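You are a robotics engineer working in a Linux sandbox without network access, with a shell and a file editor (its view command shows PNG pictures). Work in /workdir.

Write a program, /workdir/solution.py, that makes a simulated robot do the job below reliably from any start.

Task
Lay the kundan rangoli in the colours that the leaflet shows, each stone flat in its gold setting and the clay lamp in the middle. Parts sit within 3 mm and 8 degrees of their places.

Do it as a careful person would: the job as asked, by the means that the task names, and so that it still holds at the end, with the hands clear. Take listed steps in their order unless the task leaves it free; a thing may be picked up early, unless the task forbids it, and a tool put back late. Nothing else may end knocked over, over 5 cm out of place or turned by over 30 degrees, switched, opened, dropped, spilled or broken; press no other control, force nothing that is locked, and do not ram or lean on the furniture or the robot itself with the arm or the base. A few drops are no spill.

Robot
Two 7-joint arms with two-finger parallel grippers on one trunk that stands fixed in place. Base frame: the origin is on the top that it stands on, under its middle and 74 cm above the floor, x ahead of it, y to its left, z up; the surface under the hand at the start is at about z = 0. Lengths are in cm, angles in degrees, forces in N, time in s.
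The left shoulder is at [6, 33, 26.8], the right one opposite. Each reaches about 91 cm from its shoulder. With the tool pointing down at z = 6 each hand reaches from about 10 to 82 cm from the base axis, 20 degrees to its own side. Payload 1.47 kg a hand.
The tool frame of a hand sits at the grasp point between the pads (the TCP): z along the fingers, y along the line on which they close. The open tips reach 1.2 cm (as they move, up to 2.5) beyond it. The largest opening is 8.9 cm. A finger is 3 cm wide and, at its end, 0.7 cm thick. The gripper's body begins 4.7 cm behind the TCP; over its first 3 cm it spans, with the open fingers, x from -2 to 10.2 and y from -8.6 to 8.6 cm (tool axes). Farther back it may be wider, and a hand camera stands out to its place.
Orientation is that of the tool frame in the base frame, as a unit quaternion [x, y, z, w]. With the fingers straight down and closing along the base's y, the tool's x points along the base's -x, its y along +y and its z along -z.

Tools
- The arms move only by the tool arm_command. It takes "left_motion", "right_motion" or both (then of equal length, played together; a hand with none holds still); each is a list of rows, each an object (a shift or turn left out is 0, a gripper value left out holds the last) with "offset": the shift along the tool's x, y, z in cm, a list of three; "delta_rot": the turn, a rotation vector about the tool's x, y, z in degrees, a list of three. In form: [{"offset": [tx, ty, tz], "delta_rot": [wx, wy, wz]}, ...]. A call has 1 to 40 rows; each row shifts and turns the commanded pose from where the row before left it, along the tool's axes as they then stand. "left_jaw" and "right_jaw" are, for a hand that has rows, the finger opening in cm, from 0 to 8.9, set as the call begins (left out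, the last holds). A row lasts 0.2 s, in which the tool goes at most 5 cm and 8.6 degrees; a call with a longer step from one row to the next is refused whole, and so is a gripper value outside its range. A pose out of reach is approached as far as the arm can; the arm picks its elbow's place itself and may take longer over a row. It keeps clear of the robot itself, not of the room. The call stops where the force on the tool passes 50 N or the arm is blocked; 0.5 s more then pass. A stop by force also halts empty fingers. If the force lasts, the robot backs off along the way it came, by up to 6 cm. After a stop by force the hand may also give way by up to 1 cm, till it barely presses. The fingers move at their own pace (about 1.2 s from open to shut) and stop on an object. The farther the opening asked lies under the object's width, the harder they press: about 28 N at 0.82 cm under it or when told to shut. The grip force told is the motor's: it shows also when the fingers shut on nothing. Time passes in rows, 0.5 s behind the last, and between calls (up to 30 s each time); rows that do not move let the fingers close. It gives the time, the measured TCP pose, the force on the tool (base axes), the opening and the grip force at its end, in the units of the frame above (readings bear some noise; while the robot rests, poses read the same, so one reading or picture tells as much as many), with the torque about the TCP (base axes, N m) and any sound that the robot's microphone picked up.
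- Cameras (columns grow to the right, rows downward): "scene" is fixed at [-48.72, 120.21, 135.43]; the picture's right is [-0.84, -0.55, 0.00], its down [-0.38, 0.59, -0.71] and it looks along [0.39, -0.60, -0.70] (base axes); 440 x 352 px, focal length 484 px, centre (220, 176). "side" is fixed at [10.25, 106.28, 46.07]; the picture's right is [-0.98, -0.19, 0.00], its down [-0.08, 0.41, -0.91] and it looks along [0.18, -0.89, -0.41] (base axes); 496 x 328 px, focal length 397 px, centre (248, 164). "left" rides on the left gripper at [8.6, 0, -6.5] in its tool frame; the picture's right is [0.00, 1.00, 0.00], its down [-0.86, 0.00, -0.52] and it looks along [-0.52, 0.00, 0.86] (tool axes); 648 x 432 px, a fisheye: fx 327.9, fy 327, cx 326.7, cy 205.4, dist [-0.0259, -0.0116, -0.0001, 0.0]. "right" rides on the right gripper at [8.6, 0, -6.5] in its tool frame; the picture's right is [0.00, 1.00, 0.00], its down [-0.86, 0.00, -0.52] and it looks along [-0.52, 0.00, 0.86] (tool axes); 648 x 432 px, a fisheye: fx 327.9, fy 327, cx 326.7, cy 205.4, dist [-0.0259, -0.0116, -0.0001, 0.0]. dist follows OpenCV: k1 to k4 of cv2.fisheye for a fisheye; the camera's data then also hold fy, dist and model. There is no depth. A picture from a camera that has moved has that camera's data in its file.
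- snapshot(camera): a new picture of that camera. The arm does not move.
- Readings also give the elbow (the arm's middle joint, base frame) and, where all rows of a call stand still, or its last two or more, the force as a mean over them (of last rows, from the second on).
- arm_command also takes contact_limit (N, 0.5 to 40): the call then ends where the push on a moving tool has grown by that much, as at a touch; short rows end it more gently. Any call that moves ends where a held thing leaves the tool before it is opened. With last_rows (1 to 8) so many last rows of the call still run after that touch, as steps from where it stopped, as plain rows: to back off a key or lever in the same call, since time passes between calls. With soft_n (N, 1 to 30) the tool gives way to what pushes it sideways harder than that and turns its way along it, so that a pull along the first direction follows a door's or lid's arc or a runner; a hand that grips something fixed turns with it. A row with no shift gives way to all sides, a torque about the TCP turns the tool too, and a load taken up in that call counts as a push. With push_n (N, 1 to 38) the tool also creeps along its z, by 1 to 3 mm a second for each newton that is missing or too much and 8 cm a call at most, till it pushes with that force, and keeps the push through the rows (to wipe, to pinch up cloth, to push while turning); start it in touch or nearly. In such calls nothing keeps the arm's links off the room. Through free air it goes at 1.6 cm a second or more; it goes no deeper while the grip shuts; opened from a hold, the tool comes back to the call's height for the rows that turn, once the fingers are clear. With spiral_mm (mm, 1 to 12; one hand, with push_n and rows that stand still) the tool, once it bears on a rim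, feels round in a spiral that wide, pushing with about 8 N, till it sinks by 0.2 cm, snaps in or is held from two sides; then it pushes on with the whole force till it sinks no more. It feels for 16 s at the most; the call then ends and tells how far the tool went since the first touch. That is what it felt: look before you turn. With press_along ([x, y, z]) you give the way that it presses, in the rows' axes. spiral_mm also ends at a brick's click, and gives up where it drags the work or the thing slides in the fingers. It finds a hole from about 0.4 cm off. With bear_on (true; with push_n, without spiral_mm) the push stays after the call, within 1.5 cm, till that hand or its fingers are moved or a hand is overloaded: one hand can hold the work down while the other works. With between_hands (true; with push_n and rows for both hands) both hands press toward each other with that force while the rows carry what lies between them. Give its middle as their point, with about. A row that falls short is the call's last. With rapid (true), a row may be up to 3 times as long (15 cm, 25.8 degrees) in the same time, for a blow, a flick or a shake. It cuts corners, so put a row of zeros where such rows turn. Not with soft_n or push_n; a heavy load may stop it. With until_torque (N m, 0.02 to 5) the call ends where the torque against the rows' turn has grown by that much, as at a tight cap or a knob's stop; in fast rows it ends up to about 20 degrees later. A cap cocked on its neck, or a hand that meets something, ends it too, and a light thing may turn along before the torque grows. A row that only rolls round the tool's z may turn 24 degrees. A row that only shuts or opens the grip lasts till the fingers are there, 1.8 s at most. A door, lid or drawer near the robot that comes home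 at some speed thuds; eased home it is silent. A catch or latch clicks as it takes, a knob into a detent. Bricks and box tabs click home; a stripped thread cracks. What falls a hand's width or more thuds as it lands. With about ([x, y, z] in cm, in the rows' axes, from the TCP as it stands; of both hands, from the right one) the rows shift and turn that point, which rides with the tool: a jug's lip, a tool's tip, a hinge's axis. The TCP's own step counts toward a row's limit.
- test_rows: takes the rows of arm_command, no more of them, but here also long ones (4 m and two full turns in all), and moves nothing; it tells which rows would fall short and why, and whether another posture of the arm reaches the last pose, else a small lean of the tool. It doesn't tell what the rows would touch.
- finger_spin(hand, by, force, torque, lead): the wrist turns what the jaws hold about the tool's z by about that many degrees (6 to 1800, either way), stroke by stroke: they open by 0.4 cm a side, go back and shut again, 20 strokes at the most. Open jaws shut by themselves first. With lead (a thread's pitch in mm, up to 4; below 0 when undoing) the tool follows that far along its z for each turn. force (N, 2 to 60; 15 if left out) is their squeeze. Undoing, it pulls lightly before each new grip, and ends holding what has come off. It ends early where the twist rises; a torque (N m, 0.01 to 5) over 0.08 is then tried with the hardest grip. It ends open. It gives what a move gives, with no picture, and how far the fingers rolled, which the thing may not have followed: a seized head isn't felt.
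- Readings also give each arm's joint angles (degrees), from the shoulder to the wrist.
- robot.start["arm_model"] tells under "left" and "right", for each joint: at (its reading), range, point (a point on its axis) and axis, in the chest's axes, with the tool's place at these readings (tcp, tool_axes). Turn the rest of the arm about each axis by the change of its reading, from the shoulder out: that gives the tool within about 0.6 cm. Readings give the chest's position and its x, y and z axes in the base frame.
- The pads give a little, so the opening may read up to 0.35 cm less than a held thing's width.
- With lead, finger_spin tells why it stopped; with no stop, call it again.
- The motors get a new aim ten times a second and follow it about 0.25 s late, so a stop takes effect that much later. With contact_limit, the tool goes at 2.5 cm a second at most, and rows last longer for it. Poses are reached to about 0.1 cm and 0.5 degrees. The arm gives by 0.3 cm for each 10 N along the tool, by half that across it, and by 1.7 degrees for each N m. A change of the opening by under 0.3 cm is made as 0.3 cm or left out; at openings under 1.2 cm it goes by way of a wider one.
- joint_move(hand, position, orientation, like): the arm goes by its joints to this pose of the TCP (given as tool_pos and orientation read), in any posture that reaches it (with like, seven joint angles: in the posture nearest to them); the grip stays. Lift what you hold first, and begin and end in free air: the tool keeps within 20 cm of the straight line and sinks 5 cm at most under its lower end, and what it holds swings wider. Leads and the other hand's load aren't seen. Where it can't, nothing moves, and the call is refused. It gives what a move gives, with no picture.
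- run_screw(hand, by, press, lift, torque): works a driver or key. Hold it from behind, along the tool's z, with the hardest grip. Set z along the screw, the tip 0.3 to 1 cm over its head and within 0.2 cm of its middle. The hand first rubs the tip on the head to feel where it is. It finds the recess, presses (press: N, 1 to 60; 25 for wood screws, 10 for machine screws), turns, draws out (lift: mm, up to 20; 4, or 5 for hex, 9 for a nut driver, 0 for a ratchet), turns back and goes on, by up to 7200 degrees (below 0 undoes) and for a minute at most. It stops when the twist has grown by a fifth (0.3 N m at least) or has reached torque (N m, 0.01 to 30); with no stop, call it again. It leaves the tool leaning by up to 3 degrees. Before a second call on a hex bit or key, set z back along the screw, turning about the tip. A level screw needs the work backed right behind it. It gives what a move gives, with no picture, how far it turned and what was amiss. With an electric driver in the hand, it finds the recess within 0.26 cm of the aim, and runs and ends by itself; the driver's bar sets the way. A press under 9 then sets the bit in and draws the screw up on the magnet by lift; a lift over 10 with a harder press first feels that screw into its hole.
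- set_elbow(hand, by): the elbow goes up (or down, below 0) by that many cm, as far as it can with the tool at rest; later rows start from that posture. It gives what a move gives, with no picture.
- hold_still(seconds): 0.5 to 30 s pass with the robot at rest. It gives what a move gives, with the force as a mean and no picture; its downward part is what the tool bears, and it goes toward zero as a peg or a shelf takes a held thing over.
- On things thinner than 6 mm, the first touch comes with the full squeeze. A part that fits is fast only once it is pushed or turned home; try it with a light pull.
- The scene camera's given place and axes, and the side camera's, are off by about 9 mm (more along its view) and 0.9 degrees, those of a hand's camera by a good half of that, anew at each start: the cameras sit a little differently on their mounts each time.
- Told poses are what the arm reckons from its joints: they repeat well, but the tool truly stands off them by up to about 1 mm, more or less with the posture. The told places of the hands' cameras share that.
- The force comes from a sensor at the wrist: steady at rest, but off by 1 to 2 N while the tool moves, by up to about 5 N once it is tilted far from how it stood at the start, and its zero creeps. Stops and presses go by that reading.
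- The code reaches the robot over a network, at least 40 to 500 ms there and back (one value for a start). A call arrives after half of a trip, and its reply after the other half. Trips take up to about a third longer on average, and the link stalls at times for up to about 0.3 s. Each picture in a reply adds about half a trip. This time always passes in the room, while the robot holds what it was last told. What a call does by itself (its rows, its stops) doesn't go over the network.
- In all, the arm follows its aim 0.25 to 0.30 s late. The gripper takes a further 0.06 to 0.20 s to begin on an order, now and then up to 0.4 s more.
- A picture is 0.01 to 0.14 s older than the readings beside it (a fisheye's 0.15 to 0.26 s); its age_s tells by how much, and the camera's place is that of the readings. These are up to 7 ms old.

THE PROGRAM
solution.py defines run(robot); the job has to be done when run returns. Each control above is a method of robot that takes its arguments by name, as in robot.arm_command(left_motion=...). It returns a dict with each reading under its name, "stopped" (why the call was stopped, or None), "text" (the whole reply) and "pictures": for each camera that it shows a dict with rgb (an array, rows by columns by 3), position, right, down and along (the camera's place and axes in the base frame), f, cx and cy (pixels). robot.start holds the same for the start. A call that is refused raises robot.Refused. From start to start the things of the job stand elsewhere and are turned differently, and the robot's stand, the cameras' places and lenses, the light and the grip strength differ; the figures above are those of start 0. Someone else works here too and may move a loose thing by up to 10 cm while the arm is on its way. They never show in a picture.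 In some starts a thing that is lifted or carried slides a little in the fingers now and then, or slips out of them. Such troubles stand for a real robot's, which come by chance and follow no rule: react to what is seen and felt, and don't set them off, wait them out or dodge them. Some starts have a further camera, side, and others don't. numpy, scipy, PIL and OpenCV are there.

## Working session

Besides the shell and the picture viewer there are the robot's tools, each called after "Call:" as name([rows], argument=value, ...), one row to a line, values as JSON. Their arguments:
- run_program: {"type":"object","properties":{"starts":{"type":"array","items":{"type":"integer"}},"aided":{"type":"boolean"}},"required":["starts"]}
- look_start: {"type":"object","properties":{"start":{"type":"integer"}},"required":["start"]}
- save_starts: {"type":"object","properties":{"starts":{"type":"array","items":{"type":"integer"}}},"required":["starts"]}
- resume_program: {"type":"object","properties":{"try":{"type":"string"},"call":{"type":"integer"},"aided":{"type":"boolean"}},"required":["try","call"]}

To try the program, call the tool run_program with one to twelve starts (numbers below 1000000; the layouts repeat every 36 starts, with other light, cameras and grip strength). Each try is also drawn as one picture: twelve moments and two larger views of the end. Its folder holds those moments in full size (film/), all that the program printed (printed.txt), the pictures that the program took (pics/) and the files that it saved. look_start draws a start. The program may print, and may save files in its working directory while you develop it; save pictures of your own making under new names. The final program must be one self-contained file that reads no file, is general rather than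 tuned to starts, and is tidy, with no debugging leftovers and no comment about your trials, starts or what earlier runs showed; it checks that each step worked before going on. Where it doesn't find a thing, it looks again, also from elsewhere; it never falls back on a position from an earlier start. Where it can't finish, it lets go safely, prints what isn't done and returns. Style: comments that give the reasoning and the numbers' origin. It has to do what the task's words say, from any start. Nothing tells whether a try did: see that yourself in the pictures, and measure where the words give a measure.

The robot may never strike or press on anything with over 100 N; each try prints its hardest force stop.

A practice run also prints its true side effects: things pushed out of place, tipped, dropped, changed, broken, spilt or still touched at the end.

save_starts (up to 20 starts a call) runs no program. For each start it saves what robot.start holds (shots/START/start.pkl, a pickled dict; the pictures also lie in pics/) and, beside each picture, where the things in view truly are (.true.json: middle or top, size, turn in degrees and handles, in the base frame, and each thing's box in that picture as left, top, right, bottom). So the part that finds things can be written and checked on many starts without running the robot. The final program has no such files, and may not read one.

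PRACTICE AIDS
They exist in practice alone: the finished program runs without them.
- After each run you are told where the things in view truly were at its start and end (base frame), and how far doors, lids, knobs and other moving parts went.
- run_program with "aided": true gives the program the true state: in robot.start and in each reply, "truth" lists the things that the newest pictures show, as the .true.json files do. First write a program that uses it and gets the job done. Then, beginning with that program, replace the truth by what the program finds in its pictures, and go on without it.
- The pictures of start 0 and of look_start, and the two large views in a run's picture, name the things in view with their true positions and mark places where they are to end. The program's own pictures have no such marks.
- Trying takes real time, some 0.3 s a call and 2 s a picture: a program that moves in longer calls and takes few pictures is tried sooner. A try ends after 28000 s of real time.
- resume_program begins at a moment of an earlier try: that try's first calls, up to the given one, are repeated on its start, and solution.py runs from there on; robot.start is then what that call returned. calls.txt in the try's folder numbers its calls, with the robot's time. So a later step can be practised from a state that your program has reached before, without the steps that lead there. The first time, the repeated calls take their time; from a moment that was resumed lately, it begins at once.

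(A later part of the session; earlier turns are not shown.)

View /workdir/tmp/a.png

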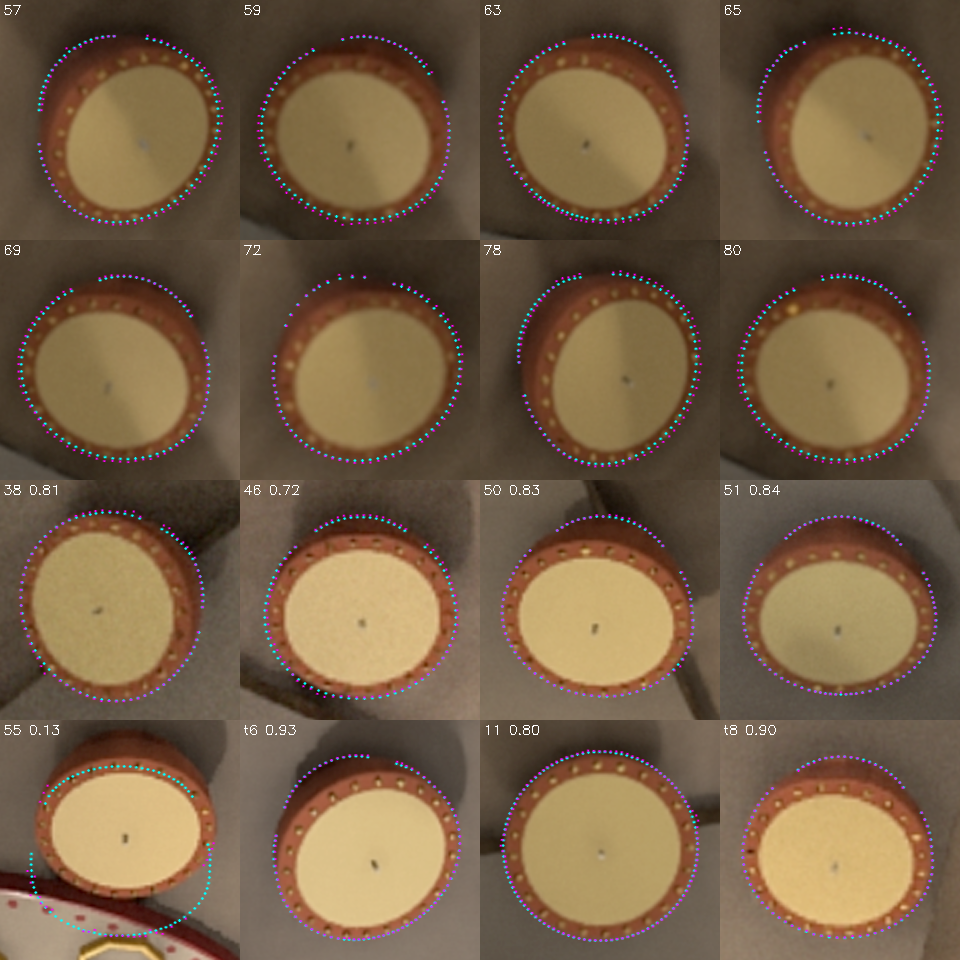

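```bash
cd /workdir && cat build.sh && wc -l src/* && cat src/p8_job.py
```

```text
#!/bin/bash
cd /workdir; cat src/p*.py > dev/lib.py
[ "$1" = sol ] && cp dev/lib.py solution.py
[ "$1" = dbg ] && cat dev/lib.py dev/hooks.py > solution.py
true
   189 src/p1_kin.py
   275 src/p2_room.py
   106 src/p3_view.py
   291 src/p4_parts.py
   196 src/p5_plate.py
   186 src/p6_arms.py
   185 src/p7_grasp.py
   638 src/p8_job.py
  2066 total


# ---------------------------------------------------------------------------------------------
# The job.
# ---------------------------------------------------------------------------------------------
HOVER = RIM_HEIGHT + 0.6  # a part's height over its setting while it is lined up
# A setting leaves less than 1 mm of play. If a part meets the rim, it is tried beside that place:
# first toward and away from the camera, which is the direction that one view tells worst.
FEELING = [(0, 0), (-0.09, 0), (0.09, 0), (-0.05, 0.08), (-0.05, -0.08), (0.05, 0.08), (0.05, -0.08),
           (-0.18, 0), (0.18, 0)]


class Job:
    def __init__(self, robot):
        self.arms = Arms(robot)
        self.parts, self.settings = [], []
        self.mirages = []    # what was sighted but turned out to be no part
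        self.doubts = []     # places to look at before the work goes on
        self.plate_lost = False
        self.hand = "left"   # the one that worked last
        self.held = None     # the part in that hand
        self.grip = None     # how it is held
        self.gripped = None  # its pose in the tool's frame

    @property
    def room(self):
        return self.arms.room

    # ----- Getting to know the place -----

    def prepare(self):
        views = []
        for hand in HANDS:
            self.hand = hand
            views += self.calibrate_hand(hand)
            measure_room(views, self.room)
            if hand == "left":
                self.read_colours()
            views += self.survey(hand)
        measure_room(views, self.room)

    def calibrate_hand(self, hand):
        arms = self.arms
        for side in (0, 0, 15, -15, 30, -30):
            middle = self.room.plate[:3, 3] + [0, side, 0]
            first = arms.look(hand) if not arms.parked else arms.look_at(hand, middle, eyes_round(middle, 8, 29, (150, 180, 210)), 15)
            plate = find_plate(first) if first else None
            if plate is None:
                arms.park(other_than(hand))
                continue
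            if hand == "left":
                arms.room = Room(plate)
            middle = np.append(plate[:2, 3], PLATE_TOP)
            arms.lens[hand].grey = mat_colour(first, plate)
            views = [View(first.picture, first.lens)]
            for out, up, directions in ((16, 17, (170, 190)), (8, 16, (90, 110)), (3, 15, range(0, 360, 30)),
                                        (8, 16, (250, 270)), (8, 21, (330, 0, 30))):
                views.append(arms.look_at(hand, middle, eyes_round(middle, out, up, directions), 15))
            views = [view for view in views if view]
            plate = calibrate(views, plate) if len(views) > 3 else None
            if plate is not None:
                self.room.plate = plate
                return views
        raise Setback(f"the {hand} camera does not find the plate")

    def read_colours(self):
        for out, up in ((19, 17), (14, 20), (24, 20)):
            target = on_leaflet(self.room.leaflet_foot, np.zeros(2)) - [0.5, 0, 0]
            view = self.arms.look_at(self.hand, target, eyes_round(target, out, up, (150, 165, 180)), 20)
            reading = view and read_leaflet(view, self.room.leaflet_foot)
            if reading:
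                self.room.leaflet_foot, tints = reading
                self.settings = [Setting(shape, radius, direction, tints.get((shape, direction), "clay"))
                                 for shape, radius, directions in STEPS for direction in directions]
                return
        raise Setback("the leaflet cannot be read")

    def survey(self, hand):
        """Views of one arm's half of the table: by the plate and by the arm's own column."""
        (x, y), side = self.room.plate[:2, 3], 1 if hand == "left" else -1
        spots = [(x + 6, y + side * 20), (x + 6, y + side * 46), (12, side * 52), (12, side * 14)]
        views = [self.look_down(spot, 34, [hand]) for spot in spots]
        return [view for view in views if view]

    def look_down(self, spot, height, hands=None):
        target = np.array([spot[0], max(spot[1], self.room.right_wall + 8), 0])
        for hand in hands or self.hands_for(target):
            view = self.arms.look_at(hand, target, np.vstack([eyes_round(target, out, height) for out in (5, 10)]), 15)
            if view:
                self.hand = hand
                self.note(view)
                return view
        return None

    def hands_for(self, place):
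        """Both hands, first the one on whose side a place is; in the middle, the one at work."""
        return sorted(HANDS, key=lambda hand: place[1] * (-1 if hand == "left" else 1) - 12 * (hand == self.hand))

    def plate_in(self, view):
        plate = plate_in_view(view, self.room.plate)
        if plate is None:
            self.plate_lost = True
            raise Setback("the plate's dots are not where they were")
        return plate

    def find_plate_again(self):
        """The laid stones hide the petals, so the plate is taken to have turned the least that
        fits both rings of dots."""
        old, self.plate_lost = self.room.plate, False
        view = self.arms.look_at(self.hand, old[:3, 3], eyes_round(old[:3, 3], 8, 29), 15)
        plate = view and find_plate(view)
        if plate is not None and plate_in_view(view, old) is None:
            plate = plate_in_view(view, min(plate @ frame(turn("z", np.arange(0, 360, 15))),
                                            key=lambda plate: angle_of(inverse(old) @ plate)))
            if plate is not None:
                self.room.plate = plate
                for part in self.laid():
                    part.lies_at(plate @ inverse(old) @ part.pose, 0)

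    # ----- Keeping track of the parts -----

    def note(self, view):
        """Brings the list of parts up to date with what a view shows."""
        seen = []
        for tint, place, distance in sightings(view, self.room):
            if self.hidden(view, place) or any(
                    mirage.tint == tint and np.linalg.norm(mirage.place - place) < 2 for mirage in self.mirages):
                continue
            known = [part for part in self.parts if part.may_show_as(tint, place)]
            if not known:
                self.parts.append(Part(tint, place, distance))
                seen.append(self.parts[-1])
                continue
            part = min(known, key=lambda part: np.linalg.norm(part.place - place))
            seen.append(part)
            if part.tint == tint and not part.setting:
                part.sightings += 1
                # A highlight can take half of a patch away and so shift its middle.
                astray = distance < 28 and np.linalg.norm(part.place - place) > 1.6 and (
                    part.pose is None or agreement(view, tint, part.pose) < 0.6)
                if astray or distance < part.seen_from:
                    part.place, part.seen_from, part.pose = place, distance, None
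        self.parts = [part for part in self.parts if part.setting or part in seen or not self.gone(part, view)]

    def hidden(self, view, place):
        """Whether the line of sight to a place passes by the held part."""
        return self.held and unit(place - view.eye) @ unit(
            centre_of(self.held.shape, view.tool @ self.gripped) - view.eye) > np.cos(np.radians(18))

    def gone(self, part, view):
        """Whether a view from close by shows nothing of the part's tint where it was."""
        pixels = view.project(part.place + np.pad(np.vstack([regular(9, 0.4), regular(12, 0.9)]), ((0, 0), (0, 1))))
        if np.linalg.norm(part.place - view.eye) > 32 or not view.holds(pixels, 20).all() or pixels[:, 1].max() > 230:
            return False  # from that row down, the fingers may hide it
        colours = view.sample(pixels[None])
        return (not (patches(colours, part.tint) | glare(colours)).any() and not self.hidden(view, part.place)
                and self.room.in_sight(view.eye, part.place))

    def laid(self):
        return [part for part in self.parts if part.setting]

    def loose(self, tint):
        return [part for part in self.parts if part.tint == tint and not part.setting]

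    def others(self, part):
        return [other for other in self.parts if other is not part]

    def props(self, part):
        """The measured parts that this one is near enough to lean on."""
        return [other for other in self.others(part) if other.pose is not None
                and other.distance(part.place) < part.shape.radius]

    def free_settings(self, tint):
        taken = [part.setting for part in self.parts]
        return [setting for setting in self.settings if setting.tint == tint and setting not in taken]

    def search(self, tint, around):
        """Looks the table over from nearer, outward from a point, till a part of the tint shows."""
        self.mirages = [mirage for mirage in self.mirages if mirage.tint != tint]
        x, y = self.room.plate[:2, 3]
        spots = np.array([(a, b) for a in np.arange(x + 24, -8, -18) for b in np.arange(y - 58, y + 60, 19)])
        for spot in sorted(spots, key=lambda spot: np.linalg.norm(spot - around[:2])):
            if not self.loose(tint):
                self.look_down(spot, 27)

    def close_views(self, part):
        """Views of a part from close by and from sides that differ by 42 degrees or more."""
        views = []
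        for hand in self.hands_for(part.place):
            while len(views) < 5:
                eyes = np.vstack([eyes_round(part.place, 10.5, 15.5), eyes_round(part.place, 12, 21)])
                for view in views:
                    eyes = eyes[unit(eyes - part.place) @ unit(view.eye - part.place) < np.cos(np.radians(42))]
                view = self.arms.look_at(hand, part.place, eyes[:12] if len(eyes) > 17 else eyes)
                view = view or self.arms.look_at(hand, part.place, eyes)
                if view is None:
                    break
                self.hand = hand
                views.append(view)
                self.note(view)
                yield view

    def examine(self, part):
        """Measures a part's pose, and its neighbours', from two or more close views."""
        views = []
        for view in self.close_views(part):
            views = [*views[-2:], view]
            if part not in self.parts:
                raise Setback(f"the {part} is no longer where it was")
            # Where other parts hide some of it, a third view has to make up for a lower score.
            if len(views) > 1 and self.measure(part, views, 0.42 if len(views) > 2 and self.props(part) else 0.55):
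                self.tell_crown(part, views)
                for other in self.others(part):
                    if other.pose is None and np.linalg.norm(other.place - part.place) < 8:
                        self.measure(other, views, 0.55)
                self.merge(part)
                return views
        self.parts = self.others(part)
        self.mirages.append(part)
        raise Setback(f"what was taken for a {part} does not fit one")

    def measure(self, part, views, least):
        pose, face, score = lying_pose(views, part.tint, part.place, self.room, self.props(part))
        if score < least:
            return False
        part.lies_at(pose, face)
        return True

    def tell_crown(self, part, views):
        """Which face of a stone on its side is the crown shows only in a view along its faces."""
        def edgewise(eyes):
            return np.abs(unit(eyes - part.place) @ part.pose[:3, 2]) < np.sin(np.radians(5))
        if abs(tilt_of(part.pose) - 90) < 35 and not any(edgewise(view.eye) for view in views):
            eyes = np.vstack([eyes_round(part.place, 4, 18), eyes_round(part.place, 10.5, 15.5, range(0, 360, 10))])
            view = self.arms.look_at(self.hand, part.place, eyes[edgewise(eyes)])
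            if view:
                views.append(view)
                self.measure(part, views, 0.42)

    def merge(self, part):
        """Entries with their middle in a measured part are that part again, sighted twice or, on
        a shaded side, in a false tint. If one of them is laid, that is the one to keep."""
        twins = [other for other in self.parts
                 if part.distance(other.place) < 0.4 and (other.tint == part.tint or not other.setting)]
        kept = next((twin for twin in twins if twin.setting), part)
        self.parts = [other for other in self.parts if other is kept or other not in twins]

    def refit(self, part, views):
        """Refines a lying part's pose with one more view, in which its edges or else its tint must
        show that it is still where it was."""
        lying = part.face, self.room, self.props(part)
        pose, _ = fit_lying(views, part.tint, part.pose, *lying, (5, 3, 2.5))
        check, score = fit_lying(views[-1:], part.tint, pose, *lying, (4, 2.5))
        by_edges = score > (0.3 if self.props(part) else 0.42) and np.linalg.norm(centre_of(part.shape, check) - part.place) < 0.4
        if not by_edges and agreement(views[-1], part.tint, pose) < 0.75:
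            part.pose = None
            raise Setback(f"the {part} is not where it was measured")
        part.lies_at(pose, part.face)

    # ----- Taking a part -----

    def plan_grasp(self, part, to_setting):
        """(hand, grasp, posture over it, whether the part can go straight into a setting), or None."""
        level = part.face == 0 and self.room.level_at(part.place) < PLATE_TOP and not self.props(part)
        for straight in (True, False) if level and to_setting else (False,):
            grasps = grasps_of(part, self.room, self.others(part), straight)
            if straight:
                grasps = [grasp for grasp in grasps if len(self.placings(part, grasp.grip, in_hand(part, grasp))[0])]
            else:
                grasps = [grasp._replace(cost=grasp.cost + righting(part.shape, grasp.grip, in_hand(part, grasp))[1])
                          for grasp in grasps]
            best = (np.inf,)
            for rank, hand in enumerate(self.hands_for(part.place)):
                for opening in dict.fromkeys(grasp.opening for grasp in sorted(grasps, key=lambda grasp: grasp.cost)):
                    group = [grasp._replace(cost=grasp.cost + 25 * rank) for grasp in grasps
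                             if grasp.opening == opening and grasp.cost + 50 * rank < best[0]]
                    best = min(best, self.reach_grasp(hand, part, group, straight) or best, key=lambda plan: plan[0])
            if len(best) > 1 and (best[0] < 170 or not straight):
                return best[1:]
< truncated lines 295-353 >
...best:
                self.hand = hand
                arms.rise(hand, SHUT)
                arms.travel(hand, best[2])
                part.pose, part.seen_from = None, 40.0
                _, near, begin, end = chains[best[1]]
                if any(arms.line(hand, goal, stride=0.4, contact_limit=5) for goal in (near, begin)):
                    raise Setback(f"the fingers did not get down beside the {part}")
                arms.line(hand, end, stride=0.3, contact_limit=12)
                part.place = part.place + arms.tool(hand)[:3, 3] - begin[:3, 3]
                return True
        return False

    def hold(self, part, grip=None, gripped=None):
        self.held, self.grip, self.gripped = part, grip, gripped
        self.arms.load[self.hand] = part and load_of(part.shape, gripped)

    def check_hold(self):
        """The pads give by up to 0.35 cm; empty, they close by 0.9 cm."""
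        part = self.held
        if self.arms.opening(self.hand) < self.grip.width - 0.65:
            self.hold(None)
            self.doubts += [part.place, self.arms.tool(self.hand)[:3, 3]]
            raise Setback(f"the {part} is not in the fingers")

    def look_at_held(self):
        """A view, and how far it shows the held part from where it was gripped.

        One view cannot tell a slide along the fingers from one across them, so a part that has
        slid by more than the view's own error is put down and taken anew."""
        view = self.arms.look(self.hand)
        self.check_hold()
        slide, score = slide_in_hand(view, self.held.tint, self.gripped, [0.1, 0.1, 0.01, 0.2, 2, 0.3])
        if score < 0.35 or np.abs(slide[:3]).max() > 0.25 or abs(slide[4]) > 4.5:
            raise Setback(f"the {self.held} has moved in the fingers")
        return view, slide

    # ----- Putting a part down -----

    def placings(self, part, grip, held):
        """Tool poses that put the held part into a free setting with room for the fingers: the
        poses, their costs, and for each the setting and the part's pose on the plate."""
        others = self.others(part)
        options = [(setting, seat) for setting in self.free_settings(part.tint) for seat in setting.seats
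                   if all(other.setting or other.distance(carry(self.room.plate @ seat, part.shape.corners)).min() > 0
                          for other in others)]
        tools = self.room.plate @ np.reshape([seat for _, seat in options], (-1, 4, 4)) @ inverse(held)
        ground, parts = hand_room(tools, [grip.width + 0.7], self.room, others)
        good = np.flatnonzero((ground > 0) & (parts > 0.3))
        return tools[good], 20 * np.maximum(1.2 - parts[good], 0), [options[k] for k in good]

    def plan_placing(self, hand, part, grip, held, start=None):
        tools, costs, options = self.placings(part, grip, held)
        space = self.arms.space(hand, grip.width, load_of(part.shape, held))
        best = self.arms.posture_for(hand, space.way_down(tools), costs, space, start)
        return best and (best[2], *options[best[1]])

    def lay(self):
        """Carries the held part to a free setting, lines it up there and lowers it in."""
        arms, hand, part = self.arms, self.hand, self.held
        plan = self.plan_placing(hand, part, self.grip, self.gripped)
        if not plan:
            raise Setback("no setting can be reached with this grasp")
        posture, setting, seat = plan
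        arms.travel(hand, posture)
        view, slide = self.look_at_held()
        # Measured up here: lower down, the rims show behind the part's outline.
        held = shifted(self.gripped, slide[:3] * [0.5, 1, 0])
        for _ in range(4):
            goal = self.plate_in(view) @ seat @ inverse(held)
            hover = shifted(goal, HOVER * UP)
            if np.linalg.norm(view.tool[:3, 3] - hover[:3, 3]) < 0.3:
                break
            if arms.line(hand, hover, view.tool, stride=0.45, contact_limit=4):
                self.check_hold()
                self.doubts.append(goal[:3, 3])
                raise Setback("something is in the way over the setting")
            view, _ = self.look_at_held()
        else:
            raise Setback(f"the {part} does not come to stand over its setting")
        self.lower(view, goal)
        self.let_go(self.room.plate @ seat, 0)
        part.setting = setting
        view = arms.look(hand)
        self.note(view)
        if not self.looks_seated(part, view):
            self.check_seat(part)

    def lower(self, view, goal):
        """Lowers the held part till it touches; the height tells the plate from the setting's rim."""
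        sideways = unit(goal[:3, :2].T * [1, 1, 0])
        for shift in FEELING:
            aim = shifted(goal, shift @ sideways)
            over = shifted(aim, (RIM_HEIGHT + 0.2) * UP)
            lifted = shifted(view.tool, max(over[2, 3] - view.tool[2, 3], 0) * UP)
            # At 3 mm a second, the push grows by only 2 N more until the arm has stopped.
            self.arms.command(self.hand, rows_between(view.tool, lifted, 0.3) + rows_between(lifted, over, 0.2) + [STILL]
                              + rows_between(over, shifted(aim, -0.2 * UP), 0.06), contact_limit=2)
            self.check_hold()
            view = self.arms.look(self.hand)
            if view.tool[2, 3] - goal[2, 3] < 0.4 * RIM_HEIGHT:
                return
        raise Setback(f"the {self.held} stands on the rim")

    def let_go(self, pose, face):
        """Opens the fingers a little, rises, and lists the part as lying at the pose."""
        part = self.held
        self.hold(None)
        part.lies_at(pose, face)
        self.parts.append(part)
        self.arms.rise(self.hand, self.arms.opening(self.hand) + RELEASE)

    def put_aside(self):
        """Puts the held part down on a free spot of the mat, as upright as the wrist allows."""
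        arms, hand, part, held = self.arms, self.hand, self.held, self.gripped
        x0, x1, y0, y1 = self.room.mat
        lean, _ = righting(part.shape, self.grip, held)
        for _ in range(4):
            self.check_hold()
            spots = np.array([(x, y, MAT_TOP) for x in np.arange(x0 + 5, x1 - 4.9, 2.0) for y in np.arange(y0 + 5, y1 - 4.9, 2.0)])
            free = np.min([np.linalg.norm(spots - self.room.plate[:3, 3], axis=1) - PLATE_RADIUS,
                           *[other.distance(spots + UP) for other in self.parts]], 0)
            # Midway between the columns and the leaflet, the hand can lean every way for the next grasp.
            costs = (12 * np.maximum(7 - free, 0) + 2 * np.abs(spots[:, 0] - 37) + 0.2 * np.abs(spots[:, 1])
                     + 0.3 * np.linalg.norm(spots - arms.tool(hand)[:3, 3], axis=1))
            order = np.argsort(costs)[:min(40, (free > part.shape.radius + 0.7).sum())]
            turns = frame(turn("z", np.arange(0, 360, 30)) @ lean)
            corners = carry(turns @ held, part.shape.corners)
            foot = np.concatenate([corners[..., :2].mean(1), corners[..., 2:].min(1)], 1)
            tools = frame(turns[:, :3, :3], spots[order, None] - foot).reshape(-1, 4, 4)
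            ground, parts = hand_room(tools, [self.grip.width + RELEASE], self.room, self.parts)
            good = (ground > min(0.1, ground.max(initial=-9) - 0.05)) & (parts > 0.8)
            space = arms.space(hand)
            best = arms.posture_for(hand, space.way_down(tools[good]), np.repeat(costs[order], len(turns))[good], space)
            if best is None:
                lean = pointing_down(np.zeros(3))[:3, :3]
                continue
            goal = tools[good][best[1]]
            arms.travel(hand, best[2])
            self.check_hold()
            self.note(arms.look(hand))
            body = carry(goal @ held, part.shape.corners)
            if all(other.distance(body).min() > 0.4 for other in self.parts):
                self.set_down(goal)
                return
        raise Setback("no free spot on the mat")

    def set_down(self, goal):
        """The part may have slid by a centimetre, so the last two are felt."""
        arms, hand, part = self.arms, self.hand, self.held
        near = shifted(goal, 2 * UP)
        arms.command(hand, rows_between(arms.tool(hand), near, 0.7) + rows_between(near, shifted(goal, -0.5 * UP), 0.12),
                     contact_limit=3)
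        self.check_hold()
        self.let_go(arms.tool(hand) @ self.gripped, None)
        part.pose, part.seen_from = None, 40.0

    # ----- Checking what is laid -----

    def looks_seated(self, part, view):
        """Whether a view shows a laid part's outline within 2.5 mm of its setting."""
        seat = self.plate_in(view) @ inverse(self.room.plate) @ part.pose

        def level(T):
            return (inverse(seat) @ T)[2, [0, 1, 3]] / [0.005, 0.005, 0.01]
        pose, score = fit_outline([view], part.tint, seat, level, (4, 2.5), PLATE_FLOOR)
        return score > 0.45 and np.linalg.norm(pose[:3, 3] - seat[:3, 3]) < 0.25 and (
            part.shape is LAMP or angle_of(inverse(seat) @ pose) < 6)

    def check_seat(self, part):
        """Unless one of three close views shows a laid part in its setting, it counts as loose."""
        if not any(self.looks_seated(part, view) for view in islice(self.close_views(part), 3)):
            part.setting, part.pose = None, None
            raise Setback(f"the {part} is not flat in its setting")

    def inspect(self):
        """Looks at all that is laid from two sides, and closer at what neither view confirms."""
        middle, doubtful = self.room.plate[:3, 3], self.laid()
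        hand = self.hands_for(middle)[0]
        for directions in ((105, 120, 135), (225, 240, 255)):
            view = self.arms.look_at(hand, middle, eyes_round(middle, 8, 24, directions), 12)
            if view:
                self.hand = hand
                self.note(view)
                doubtful = [part for part in doubtful if not self.looks_seated(part, view)]
        for part in doubtful:
            self.attempt(self.check_seat, part)

    # ----- The steps -----

    def handle(self, part, to_setting):
        views = self.examine(part)
        if part not in self.parts:
            return  # it was one that is laid
        plan = self.plan_grasp(part, to_setting)
        if plan is None:
            self.make_room(part)
            return
        hand, grasp, posture, straight = plan
        self.take(part, views, hand, grasp, posture)
        if straight:
            self.lay()
        else:
            self.put_aside()

    def make_room(self, part):
        """Where no grasp is free, a loose neighbour is put aside; or else the part is pushed into
        the open; or else a laid neighbour is taken out again."""
        near = [other for other in self.others(part)
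                if other.distance(part.place) < part.shape.radius + 4 and other.setbacks <= part.setbacks]
        part.setbacks += 1
        if all(other.setting for other in near) and self.push(part):
            return
        if not near:
            raise Setback(f"no free grasp on the {part}")
        nearest = min(near, key=lambda other: (other.setting is not None, other.distance(part.place)))
        nearest.setting = None
        self.handle(nearest, False)

    def attempt(self, step, *arguments):
        """Does a step and tells whether it worked. If not, what is still held goes onto the mat,
        and where a part may have fallen is looked at."""
        try:
            step(*arguments)
            return True
        except TROUBLES as setback:
            print("Setback:", setback)
        for _ in range(4):
            try:
                if self.held:
                    self.put_aside()
                self.arms.rise(self.hand)
                if self.plate_lost:
                    self.find_plate_again()
                while self.doubts:
                    self.look_down(self.doubts.pop(), 25)
                return False
            except TROUBLES as setback:
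                print("Setback:", setback)
        if self.held:
            raise Setback(f"the {self.held} cannot be put down")
        return False

    def next_part(self, wanted):
        here = self.arms.tool(self.hand)[:3, 3]
        # What has come to lie on the plate is in the way, and is taken first.
        strays = [part for part in self.parts if not part.setting and part.setbacks < 3
                  and self.room.level_at(part.place) == PLATE_TOP]
        return min(strays or [part for tint in wanted for part in self.loose(tint) if part.setbacks < 8], default=None,
                   key=lambda part: 60 * part.setbacks + 30 * (part.sightings < 2) + np.linalg.norm(part.place - here)
                   + 40 * (self.hands_for(part.place)[0] != self.hand))

    def do_step(self, shape):
        tints = [tint for tint in SHAPE_OF if SHAPE_OF[tint] is shape]
        searches = []
        for _ in range(15 + 5 * sum(setting.shape is shape for setting in self.settings)):
            wanted = [tint for tint in tints if self.free_settings(tint)]
            part = self.next_part(wanted) if wanted else None
            missing = [tint for tint in wanted if not self.loose(tint) and searches.count(tint) < 4]
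            if part:
                if not self.attempt(self.handle, part, part.tint in wanted):
                    part.setbacks += 1
            elif missing:
                if self.attempt(self.search, missing[0], self.arms.tool(self.hand)[:3, 3]):
                    searches += [missing[0]] * (1 if self.loose(missing[0]) else 4)
            else:
                return

    def unfilled(self):
        return [setting for tint in SHAPE_OF for setting in self.free_settings(tint)]

    def work(self):
        # Back and up, with the camera turned down: away from the leaflet, wherever that stands.
        self.arms.line("left", pointing_down([28, self.arms.tool("left")[1, 3], 34], 0, 15))
        if not any(self.attempt(self.prepare) for _ in range(3)):
            raise Setback("without the plate and the leaflet, nothing can be laid")
        for _ in range(3):
            for shape, _, _ in STEPS:
                self.do_step(shape)
            if self.attempt(self.inspect) and not self.unfilled():
                return

    def finish(self):
        """Whatever is still held is set down where it is, and both arms are parked."""
        arms = self.arms
        if self.held:
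            tool = arms.tool(self.hand)
            self.set_down(shifted(tool, -carry(tool @ self.gripped, self.held.shape.corners)[:, 2].min() * UP))
        for hand in (self.hand, other_than(self.hand)):
            arms.park(hand)


def run(robot):
    job = Job(robot)
    for stage in (job.work, job.finish):
        try:
            stage()
        except TROUBLES as setback:
            print("Not done:", setback)
    for setting in job.unfilled():
        print(f"Not done: the {setting.tint} {setting.shape.name} at {setting.direction} degrees")
```

```bash
cd /workdir && cat src/p3_view.py src/p4_parts.py
```

```text
# ---------------------------------------------------------------------------------------------
# Pictures. Only the hand cameras are used: they come close, and they can be calibrated.
# ---------------------------------------------------------------------------------------------
class Lens:
    """How a hand camera differs from what is told of it."""

    def __init__(self):
        self.fix = np.zeros(10)  # mount shift (cm) and turn (degrees); focal share, cx, cy, k1
        self.grey = np.ones(3)   # the mat's colour, which is taken as neutral


class View:
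    def __init__(self, picture, lens):
        self.picture, self.lens = picture, lens
        axes = np.array([picture["right"], picture["down"], picture["along"]]).T
        self.told = frame(Rotation.from_matrix(axes).as_matrix(), picture["position"])
        self.size = np.array(picture["rgb"].shape[1::-1])
        self.correct(lens.fix)

    def correct(self, fix, nudge=np.eye(4)):
        self.pose = self.told @ twist(fix) @ nudge
        self.eye = self.pose[:3, 3]
        self.focal = np.array([self.picture["f"], self.picture["fy"]]) * (1 + fix[6])
        self.centre = np.array([self.picture["cx"], self.picture["cy"]]) + fix[7:9]
        self.bend = [*self.picture["dist"][:0:-1], self.picture["dist"][0] + fix[9], 1]

    @cached_property
    def colours(self):
        return (self.picture["rgb"] / self.lens.grey).astype(np.float32)

    def project(self, P):
        q = (P - self.eye) @ self.pose[:3, :3]
        r = np.hypot(q[..., 0], q[..., 1]) + 1e-12
        angle = np.minimum(np.arctan2(r, q[..., 2]), 1.4)
        return q[..., :2] * (angle * np.polyval(self.bend, angle ** 2) / r)[..., None] * self.focal + self.centre

    def rays(self, pixels):
        xy = (pixels - self.centre) / self.focal
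        r = angle = np.linalg.norm(xy, axis=-1, keepdims=True) + 1e-12
        for _ in range(8):
            angle = r / np.polyval(self.bend, angle ** 2)
        return np.concatenate([np.sin(angle) * xy / r, np.cos(angle)], -1) @ self.pose[:3, :3].T

    def on_level(self, pixels, z):
        """Where the rays meet the height z; those that miss it end far away."""
        rays = self.rays(pixels)
        return self.eye + rays * ((z - self.eye[2]) / np.minimum(rays[..., 2:], -1e-3))

    def holds(self, pixels, margin=4):
        """The fisheye's circle of 320 px cuts off the picture's corners."""
        return ((pixels > margin).all(-1) & (pixels < self.size - 1 - margin).all(-1)
                & (np.linalg.norm(pixels - self.centre, axis=-1) < 320 - margin))

    def sample(self, pixels):
        """Colours at a grid (rows, columns, 2) of pixel positions."""
        return cv2.remap(self.colours, pixels.astype(np.float32), None, cv2.INTER_LINEAR)


# Hue range (degrees) of each part once the mat is made grey, and about half of its saturation.
# The wooden top has a hue of 33 and a saturation under 0.23.
TINTS = {"pink": (-62, -19, 0.22), "red": (-19, 7, 0.33), "orange": (7, 33, 0.42),
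         "yellow": (45, 64, 0.42), "green": (105, 185, 0.24), "blue": (205, 255, 0.30),
         "clay": (2, 33, 0.36), "wax": (38, 66, 0.20)}


def hue_and_saturation(colours):
    # The 6 grey levels added keep the grain of dark places from passing for colour.
    hsv = cv2.cvtColor(colours + np.float32(6), cv2.COLOR_RGB2HSV)
    return (hsv[..., 0] + 90) % 360 - 90, hsv[..., 1]


def glare(colours):
    """Where a facet mirrors the light."""
    return colours.min(-1) > 170


def likeness(colours, tint):
    """From 0 to 1, how well each pixel has the tint; 0.5 is the border."""
    hue, saturation = hue_and_saturation(colours)
    if tint == "blue":
        saturation = saturation * (colours.min(-1) < 140)  # clipped white turns blue in the balance
    low, high, least = TINTS[tint]
    within = 0.5 + np.minimum(hue - low, high - hue) / 8
    return np.clip(np.minimum(within, 0.5 + 1.4 * (saturation / least - 1)), 0, 1)


def patches(colours, tint):
    """Which pixels may belong to a part; the lamp is filled with wax."""
    return np.any([likeness(colours, t) > 0.5 for t in ((tint, "wax") if tint == "clay" else (tint,))], 0)


def solve(residuals, x, rounds=5, soft=None):
    """Gauss-Newton. residuals(x) gives (measurements, priors), both in standard deviations; with
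    soft, measurements count less and less beyond that many."""
    x = np.array(x, float)
    for _ in range(rounds):
        measured, priors = residuals(x)
        r = np.concatenate([measured, priors])
        J = np.stack([(np.concatenate(residuals(x + d)) - r) / 1e-4 for d in 1e-4 * np.eye(len(x))], 1)
        weight = np.ones(len(r))
        if soft:
            weight[:len(measured)] = 1 / (1 + (measured / soft) ** 2)
        x -= np.linalg.solve(J.T * weight @ J + 1e-6 * np.eye(len(x)), J.T * weight @ r)
    return x


# ---------------------------------------------------------------------------------------------
# The parts, and their poses from their outlines. A part's frame has its origin in the middle of
# its underside, x along its length and z up.
# ---------------------------------------------------------------------------------------------
# A way to grip a shape by two parallel faces: the line of closing, the width there, and a grid
# over the patch that both pads meet.
Grip = namedtuple("Grip", "across width patch")


class Shape:
    def __init__(self, name, outline, tiers, period, grips, sides):
        """tiers: (height, scale of the outline); period: the turn that maps it onto itself;
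        grips: pairs of walls (direction, x of their middle, half their length); sides: directions
        of the walls that it can lie on, within one period."""
        self.name, self.period = name, period
        self.corners = np.array([(s * x, s * y, z) for z, s in tiers for x, y in outline])
        self.middle = np.array([0, 0, tiers[-1][0] / 2])
        self.radius = np.linalg.norm(self.corners[:, :2], axis=1).max()
        self.turns = turn("z", np.arange(0, 360, period))
        self.faces = np.vstack([-UP, UP, turn("z", sides)[:, :, 0]])  # underside, crown, walls
        self.grips = []
        for direction, x, half in grips:
            across, along, _ = turn("z", direction).T
            patch = [[x, 0, z] + a * along for a in np.linspace(-half, half, 5)
                     for z in np.linspace(tiers[1][0], tiers[2][0], 9)]
            self.grips.append(Grip(across, np.ptp(self.corners @ across), np.array(patch)))
        hull = ConvexHull(self.corners)
        self.planes = np.unique(hull.equations.round(3), axis=0)
        # Points all over it, to tell how near it comes to an edge such as the mat's.
        shares = np.array([(i, j, 3 - i - j) for i in range(4) for j in range(4 - i)]) / 3
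        skin = (shares @ self.corners[hull.simplices]).reshape(-1, 3)
        self.skin = skin[np.unique((skin / 0.3).round(), axis=0, return_index=True)[1]]


def regular(n, radius):
    return radius * turn("z", np.arange(n) * 360 / n)[:, :2, 0]


# Sizes as measured with the calibrated hand cameras: upright walls under a crown of two steps.
STONE = ((0, 0.88), (0.14, 1), (1.5, 1), (1.8, 0.78), (2.0, 0.48))
DROP_SIDE = [(1.53, 1.06), (0.06, 1.65), (-1.35, 1.65), (-2.45, 0.95)]
DROP = Shape("drop", [(2.75, 0), *DROP_SIDE, (-2.75, 0), *[(x, -y) for x, y in DROP_SIDE[::-1]]],
             STONE, 360, [(90, -0.64, 0.7)], [90, -90, 68, -68])
# A drop has only one pair of parallel walls. Lying on one, it is taken by underside and crown.
DROP.grips.append(Grip(UP, STONE[-1][0], np.mgrid[-1.1:0.7:5j, -0.7:0.7:9j, 1:2].reshape(3, -1).T))
DIAMOND = Shape("diamond", [(2.3, 0), (0, 1.5), (-2.3, 0), (0, -1.5)],
                STONE, 180, [(56.9, 0, 0.8), (123.1, 0, 0.8)], [56.9, 123.1])
OCTAGON = Shape("octagon", regular(8, 1.35), STONE, 45, [(22.5 + 45 * k, 0, 0.5) for k in range(4)], [22.5])
LAMP = Shape("lamp", regular(36, 1.0), ((0, 2.08), (1.6, 2.57), (2.3, 2.6)),
             10, [(20 * k, 0, 0.5) for k in range(9)], [0])
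SHAPE_OF = {"clay": LAMP, "red": DROP, "green": DROP, "orange": DIAMOND, "blue": DIAMOND,
            "pink": OCTAGON, "yellow": OCTAGON}


def centre_of(shape, pose):
    return pose[..., :3, :3] @ shape.middle + pose[..., :3, 3]


def moved(shape, pose, x):
    """The pose after a shift and a turn about the part's middle, both along the base's axes."""
    about = frame(p=centre_of(shape, pose))
    return about @ twist(x) @ inverse(about) @ pose


def facing(direction):
    """Two unit vectors square to a direction, as rows."""
    a = unit(np.cross(direction, np.eye(3)[np.argmin(np.abs(direction))]))
    return np.array([a, np.cross(unit(direction), a)])


def blob_planes(view, tint, near):
    """Normals of 32 planes through the camera that touch the coloured patch nearest to a point."""
    half, n = SHAPE_OF[tint].radius + 3, 161
    axes, steps = facing(near - view.eye), np.linspace(-half, half, n)
    P = near + steps[None, :, None] * axes[0] + steps[:, None, None] * axes[1]
    pixels = view.project(P)
    colours = cv2.GaussianBlur(view.sample(pixels), (0, 0), 1)
    mask = cv2.morphologyEx(patches(colours, tint).astype(np.uint8), cv2.MORPH_OPEN, np.ones((3, 3)))
    count, labels = cv2.connectedComponents(mask)
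    nearness = np.exp(-((P - near) ** 2).sum(-1) / 6) * (2 * half / n) ** 2
    areas = np.bincount(labels.ravel(), nearness.ravel())[1:]
    if count < 2 or areas.max() < 0.5:
        return None
    patch = labels == 1 + areas.argmax()
    if not view.holds(pixels[patch]).all():
        return None
    outward = regular(32, 1.0) @ axes
    touching = P[patch][(P[patch] @ outward.T).argmax(0)]
    return unit(np.cross(np.cross(touching - view.eye, outward), touching - view.eye))


@cache
def attitudes(shape):
    """All the ways that a part can lie, about 12 degrees apart."""
    found = []
    for tilt in range(0, 181, 12):
        for toward in np.linspace(0, 360, 1 + int(30 * np.sin(np.radians(tilt))), endpoint=False):
            lean = turn("z", toward) @ turn("y", tilt) @ turn("z", -toward)
            found.append(lean @ turn("z", np.arange(0, shape.period, 11.25)))
    return np.concatenate(found)


def rough_poses(shape, seen, R, count):
    """Unlike poses, out of the attitudes R, that fit the touching planes seen from two or more
    eyes; the best first. With the attitude given, each plane is linear in the part's place."""
    normals = np.vstack([planes for _, planes in seen])
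    offsets = np.concatenate([planes @ eye for eye, planes in seen])
    wanted = offsets - ((normals @ R).astype(np.float32) @ shape.corners.T.astype(np.float32)).max(-1)
    places = wanted @ np.linalg.pinv(normals).T
    misfit = np.abs(places @ normals.T - wanted).mean(1)
    poses = []
    for i in np.argsort(misfit)[:400]:
        if len(poses) < count and all(angle_of(R[i].T @ pose[:3, :3] @ shape.turns).min() > 30 for pose in poses):
            poses.append(frame(R[i], places[i]))
    return poses


def outline_of(view, shape, pose, floor):
    """Points on the part's outline (in its frame), their pixels and the outward normals there.
    Points lower than floor are left out."""
    rays = carry(pose, shape.corners) - view.eye
    sight = unit(rays.mean(0))
    flat = rays @ facing(sight).T / (rays @ sight)[:, None]
    ring = cv2.convexHull(flat.astype(np.float32), returnPoints=False).ravel()
    points, along = [], []
    for i, j in zip(ring, np.roll(ring, -1)):
        a, b = shape.corners[i], shape.corners[j]
        if shape is LAMP and abs(a[2] - b[2]) > 1:
            continue  # the lamp's waist lies inside its hull
        n = int(np.linalg.norm(flat[i] - flat[j]) * view.focal[0] / 3 + 0.5)  # one per 3 px
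        points += [a + (b - a) * (k + 0.5) / n for k in range(n)]
        along += [unit(b - a)] * n
    points, along = np.reshape(points, (-1, 3)), np.reshape(along, (-1, 3))
    pixels = view.project(carry(pose, points))
    normals = unit(view.project(carry(pose, points + 0.01 * along)) - pixels)[:, ::-1] * [1, -1]
    normals *= np.sign(((pixels - view.project(centre_of(shape, pose))) * normals).sum(1))[:, None]
    inside = view.holds(pixels, 8) & (carry(pose, points)[:, 2] > floor)
    return points[inside], pixels[inside], normals[inside]


def edge_offsets(view, tint, pixels, normals, reach):
    """How far out (px) along each normal the part ends, and from 0 to 1 how clearly."""
    t = np.arange(-reach - 4, reach + 4.1, 0.5)
    sideways = normals[:, None, ::-1] * [1, -1]
    line = pixels[:, None] + t[:, None] * normals[:, None]
    colours = sum(view.sample(line + k * sideways) for k in (-1, 0, 1)) / 3
    rows, middle = np.arange(len(pixels)), np.arange(8, len(t) - 8)
    nearness = 1 - 0.3 * (t[middle] / reach) ** 2

    def both_sides(values, n):
        total = np.cumsum(values, 1)
        return (total[:, middle - 1] - total[:, middle - 1 - n]) / n, (total[:, middle + n] - total[:, middle]) / n
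    within, beyond = both_sides(likeness(colours, tint), 6)
    best = ((within - beyond) * nearness).argmax(1)
    # Colours mix linearly across a blurred edge. Measured square to the ground's own colour, the
    # mix is blind to shadows, and its integral is the edge's place to a fraction of a pixel.
    window = colours[rows[:, None], middle[best][:, None] + np.arange(-8, 9)]
    inner, ground = window[:, 2:5].mean(1), unit(window[:, 13:].mean(1) + 8)
    contrast = inner - (inner * ground).sum(1, keepdims=True) * ground
    share = (window[:, 4:13] * contrast[:, None]).sum(-1) / ((contrast ** 2).sum(1, keepdims=True) + 1e-6)
    offsets = t[middle[best]] - 2.25 + 0.5 * np.clip(share, 0, 1).sum(1)
    clear = np.clip(2.5 * (within - beyond)[rows, best] - 0.6, 0, 1) * np.clip(np.linalg.norm(contrast, axis=1) / 12, 0, 1)
    # The stones are glossy: seen at a slant, a wall mirrors the ground and has no tint left.
    # There any step in colour will do that has nothing of the tint beyond it.
    jump = np.linalg.norm(np.subtract(*both_sides(np.sqrt(colours + 10), 3)), axis=-1)
    peak = jump >= cv2.dilate(jump, np.ones((1, 5)))
    peak[:, [0, -1]] = False
    plain = peak * np.clip(jump / 0.5 - 0.3, 0, 1) * np.clip(2 - 2.5 * beyond, 0, 1)
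    best = (plain * nearness).argmax(1)
    untinted = 0.6 * plain[rows, best] > clear
    return np.where(untinted, t[middle[best]], offsets), np.where(untinted, 0.6 * plain[rows, best], clear)


def fit_outline(views, tint, pose, prior, reaches, floor):
    """Refines a pose on the part's edges in the views; prior(pose) adds residuals. Returns the
    pose and the share of the outline that has an edge within a pixel."""
    shape = SHAPE_OF[tint]
    # The arm stands up to 1 mm off its told pose, so each of several views may shift by itself.
    slack = [0.05 * view.focal[0] / np.linalg.norm(pose[:3, 3] - view.eye) * (len(views) > 1) for view in views]
    shifts = np.zeros((len(views), 2))
    for reach in reaches:
        edges, clear = [], []
        for k, view in enumerate(views):
            points, pixels, normals = outline_of(view, shape, pose, floor)
            if len(points):
                pixels = pixels + slack[k] * shifts[k]
                offsets, clearness = edge_offsets(view, tint, pixels, normals, reach)
                edges.append((k, points, normals, (pixels * normals).sum(1) + offsets))
                clear.append(clearness)
        if not edges:
            return pose, 0.0
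        clear = np.concatenate(clear)

        def misses(T, by):
            return np.concatenate([((views[k].project(carry(T, points)) + slack[k] * by[k]) * normals).sum(1) - found
                                   for k, points, normals, found in edges])

        def residuals(x):
            T = moved(shape, pose, x)
            steady = x[:6] / [2, 2, 2, 20, 20, 20]  # holds what the views leave open
            return misses(T, x[6:].reshape(-1, 2)) * clear, np.concatenate([steady, x[6:], prior(T)])
        x = solve(residuals, np.concatenate([np.zeros(6), shifts.ravel()]), 3, soft=reach / 4)
        pose, shifts = moved(shape, pose, x), x[6:].reshape(-1, 2)
    return pose, float(np.mean((clear > 0.2) * np.exp(-misses(pose, shifts) ** 2)))


# On the plate, the rims hide a part's foot, and its lowest walls mirror their gold.
PLATE_FLOOR = PLATE_TOP + RIM_HEIGHT + 0.25


def fit_lying(views, tint, pose, face, room, props, reaches):
    """fit_outline for a part that touches the ground, the rims or one of the props (other parts).
    With a face, it lies level on that one."""
    shape = SHAPE_OF[tint]

    def prior(T):
        P = carry(T, shape.skin if face is None else shape.corners)
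        over = min([room.to_ground(P).min(), *(prop.distance(P).min() for prop in props)])
        gap = max(over, 0) + min(room.to_ground(P, rims=0).min(), 0)
        return [gap / 0.08, *([] if face is None else T[:2, :3] @ shape.faces[face] / 0.005)]
    floor = PLATE_FLOOR if room.level_at(centre_of(shape, pose)) == PLATE_TOP else -np.inf
    pose, score = fit_outline(views, tint, pose, prior, reaches, floor)
    # From above, the crown hardly shows in the outline, but a stone on its crown stands 4 mm
    # higher than an upright one. So a fit is scored by its gap to the ground, too.
    return pose, score * np.exp(-(prior(pose)[0] / 3) ** 2)


def agreement(view, tint, pose):
    """The share of a part's outline that has its tint (or a highlight) just inside, less the share
    that has it just outside."""
    _, pixels, normals = outline_of(view, SHAPE_OF[tint], pose, -np.inf)
    if len(pixels) < 10:
        return 0.0
    cm = normals * view.focal[0] / np.linalg.norm(pose[:3, 3] - view.eye)
    colours = view.sample(np.array([pixels - 0.45 * cm, pixels + 0.25 * cm]))
    within, beyond = patches(colours, tint)
    return np.mean(within | glare(colours[0])) - np.mean(beyond)


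def lying_pose(views, tint, near, room, props):
    """Pose of a part that lies near a point, the face it lies level on (or None), and a score."""
    shape = SHAPE_OF[tint]
    seen = [(view.eye, blob_planes(view, tint, near)) for view in views]
    seen = [(eye, planes) for eye, planes in seen if planes is not None]
    if len(seen) < 2:
        return None, None, 0.0
    tries = [(pose, None) for pose in rough_poses(shape, seen, attitudes(shape), 4)]
    for face, normal in enumerate(shape.faces):
        level = np.vstack([facing(-normal), -normal])
        count = 1 + (face > 1)  # on a wall, the crown may face either way
        tries += [(pose, face) for pose in rough_poses(shape, seen, turn("z", np.arange(0, 360, 5)) @ level, count)]
    found = []
    for pose, face in tries:
        pose, score = fit_lying(views, tint, pose, face, room, props, (7, 4, 2.5))
        # It can lean only on something, and a lean too small to tell is taken for none.
        around = centre_of(shape, pose) + np.pad(regular(12, shape.radius), ((0, 0), (0, 1)))
        even = not props and {room.level_at(p) for p in around} in ({0}, {MAT_TOP})
        doubtful = face is None and (even or tilt_of(pose) < 8)
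        # Glossy walls hide their foot, so fits stand 0.5 mm too high, which flatters the crown.
        found.append((score + 0.04 * (face == 0) - 0.25 * doubtful - 0.16 * (tilt_of(pose) > 150), pose, face, score))
    return max(found, key=lambda entry: entry[0])[1:]


def sightings(view, room):
    """(tint, place, range) of the parts that a view shows on the table."""
    pixels = np.stack(np.meshgrid(*[np.arange(n, dtype=float) for n in view.size]), -1)
    ranges = cv2.resize(np.linalg.norm(view.on_level(pixels[::4, ::4], 2.0) - view.eye, axis=-1), view.size)
    usable = view.holds(pixels, 2) & (ranges < min(56, 2.2 * (view.eye[2] - 2)))
    colours = cv2.GaussianBlur(view.colours, (0, 0), 0.8)
    found = []
    for tint, shape in SHAPE_OF.items():
        # Highlights are holes in a patch; rims, dots and the plate's red edge are too thin for a part.
        mask = (patches(colours, tint) & usable).astype(np.uint8)
        outlines = cv2.findContours(mask, cv2.RETR_CCOMP, cv2.CHAIN_APPROX_SIMPLE)[0]
        for outline in outlines:
            x, y = outline[0, 0]
            if cv2.contourArea(outline) * (ranges[y, x] / view.focal[0]) ** 2 < 1.5:
                cv2.drawContours(mask, [outline], -1, 1, -1)
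        depth = cv2.distanceTransform(np.pad(mask, 1), cv2.DIST_L2, 5)[1:-1, 1:-1] * ranges / view.focal[0]
        core = depth > (1.85 if shape is LAMP else 0.7)
        count, _, _, middles = cv2.connectedComponentsWithStats(core.astype(np.uint8))
        for pixel in middles[1:count]:
            place = view.on_level(pixel, room.level_at(view.on_level(pixel, 1.5)) + shape.middle[2])
            distance = np.linalg.norm(place - view.eye)
            whole = view.holds(pixel, shape.radius * view.focal[0] / distance)
            of_lamp = any(t == "clay" and np.linalg.norm(p - place) < 3.3 for t, p, _ in found)
            if whole and room.on_table(place) and room.in_sight(view.eye, place, 0.6) and not of_lamp:
                found.append((tint, place, distance))
    return found
```

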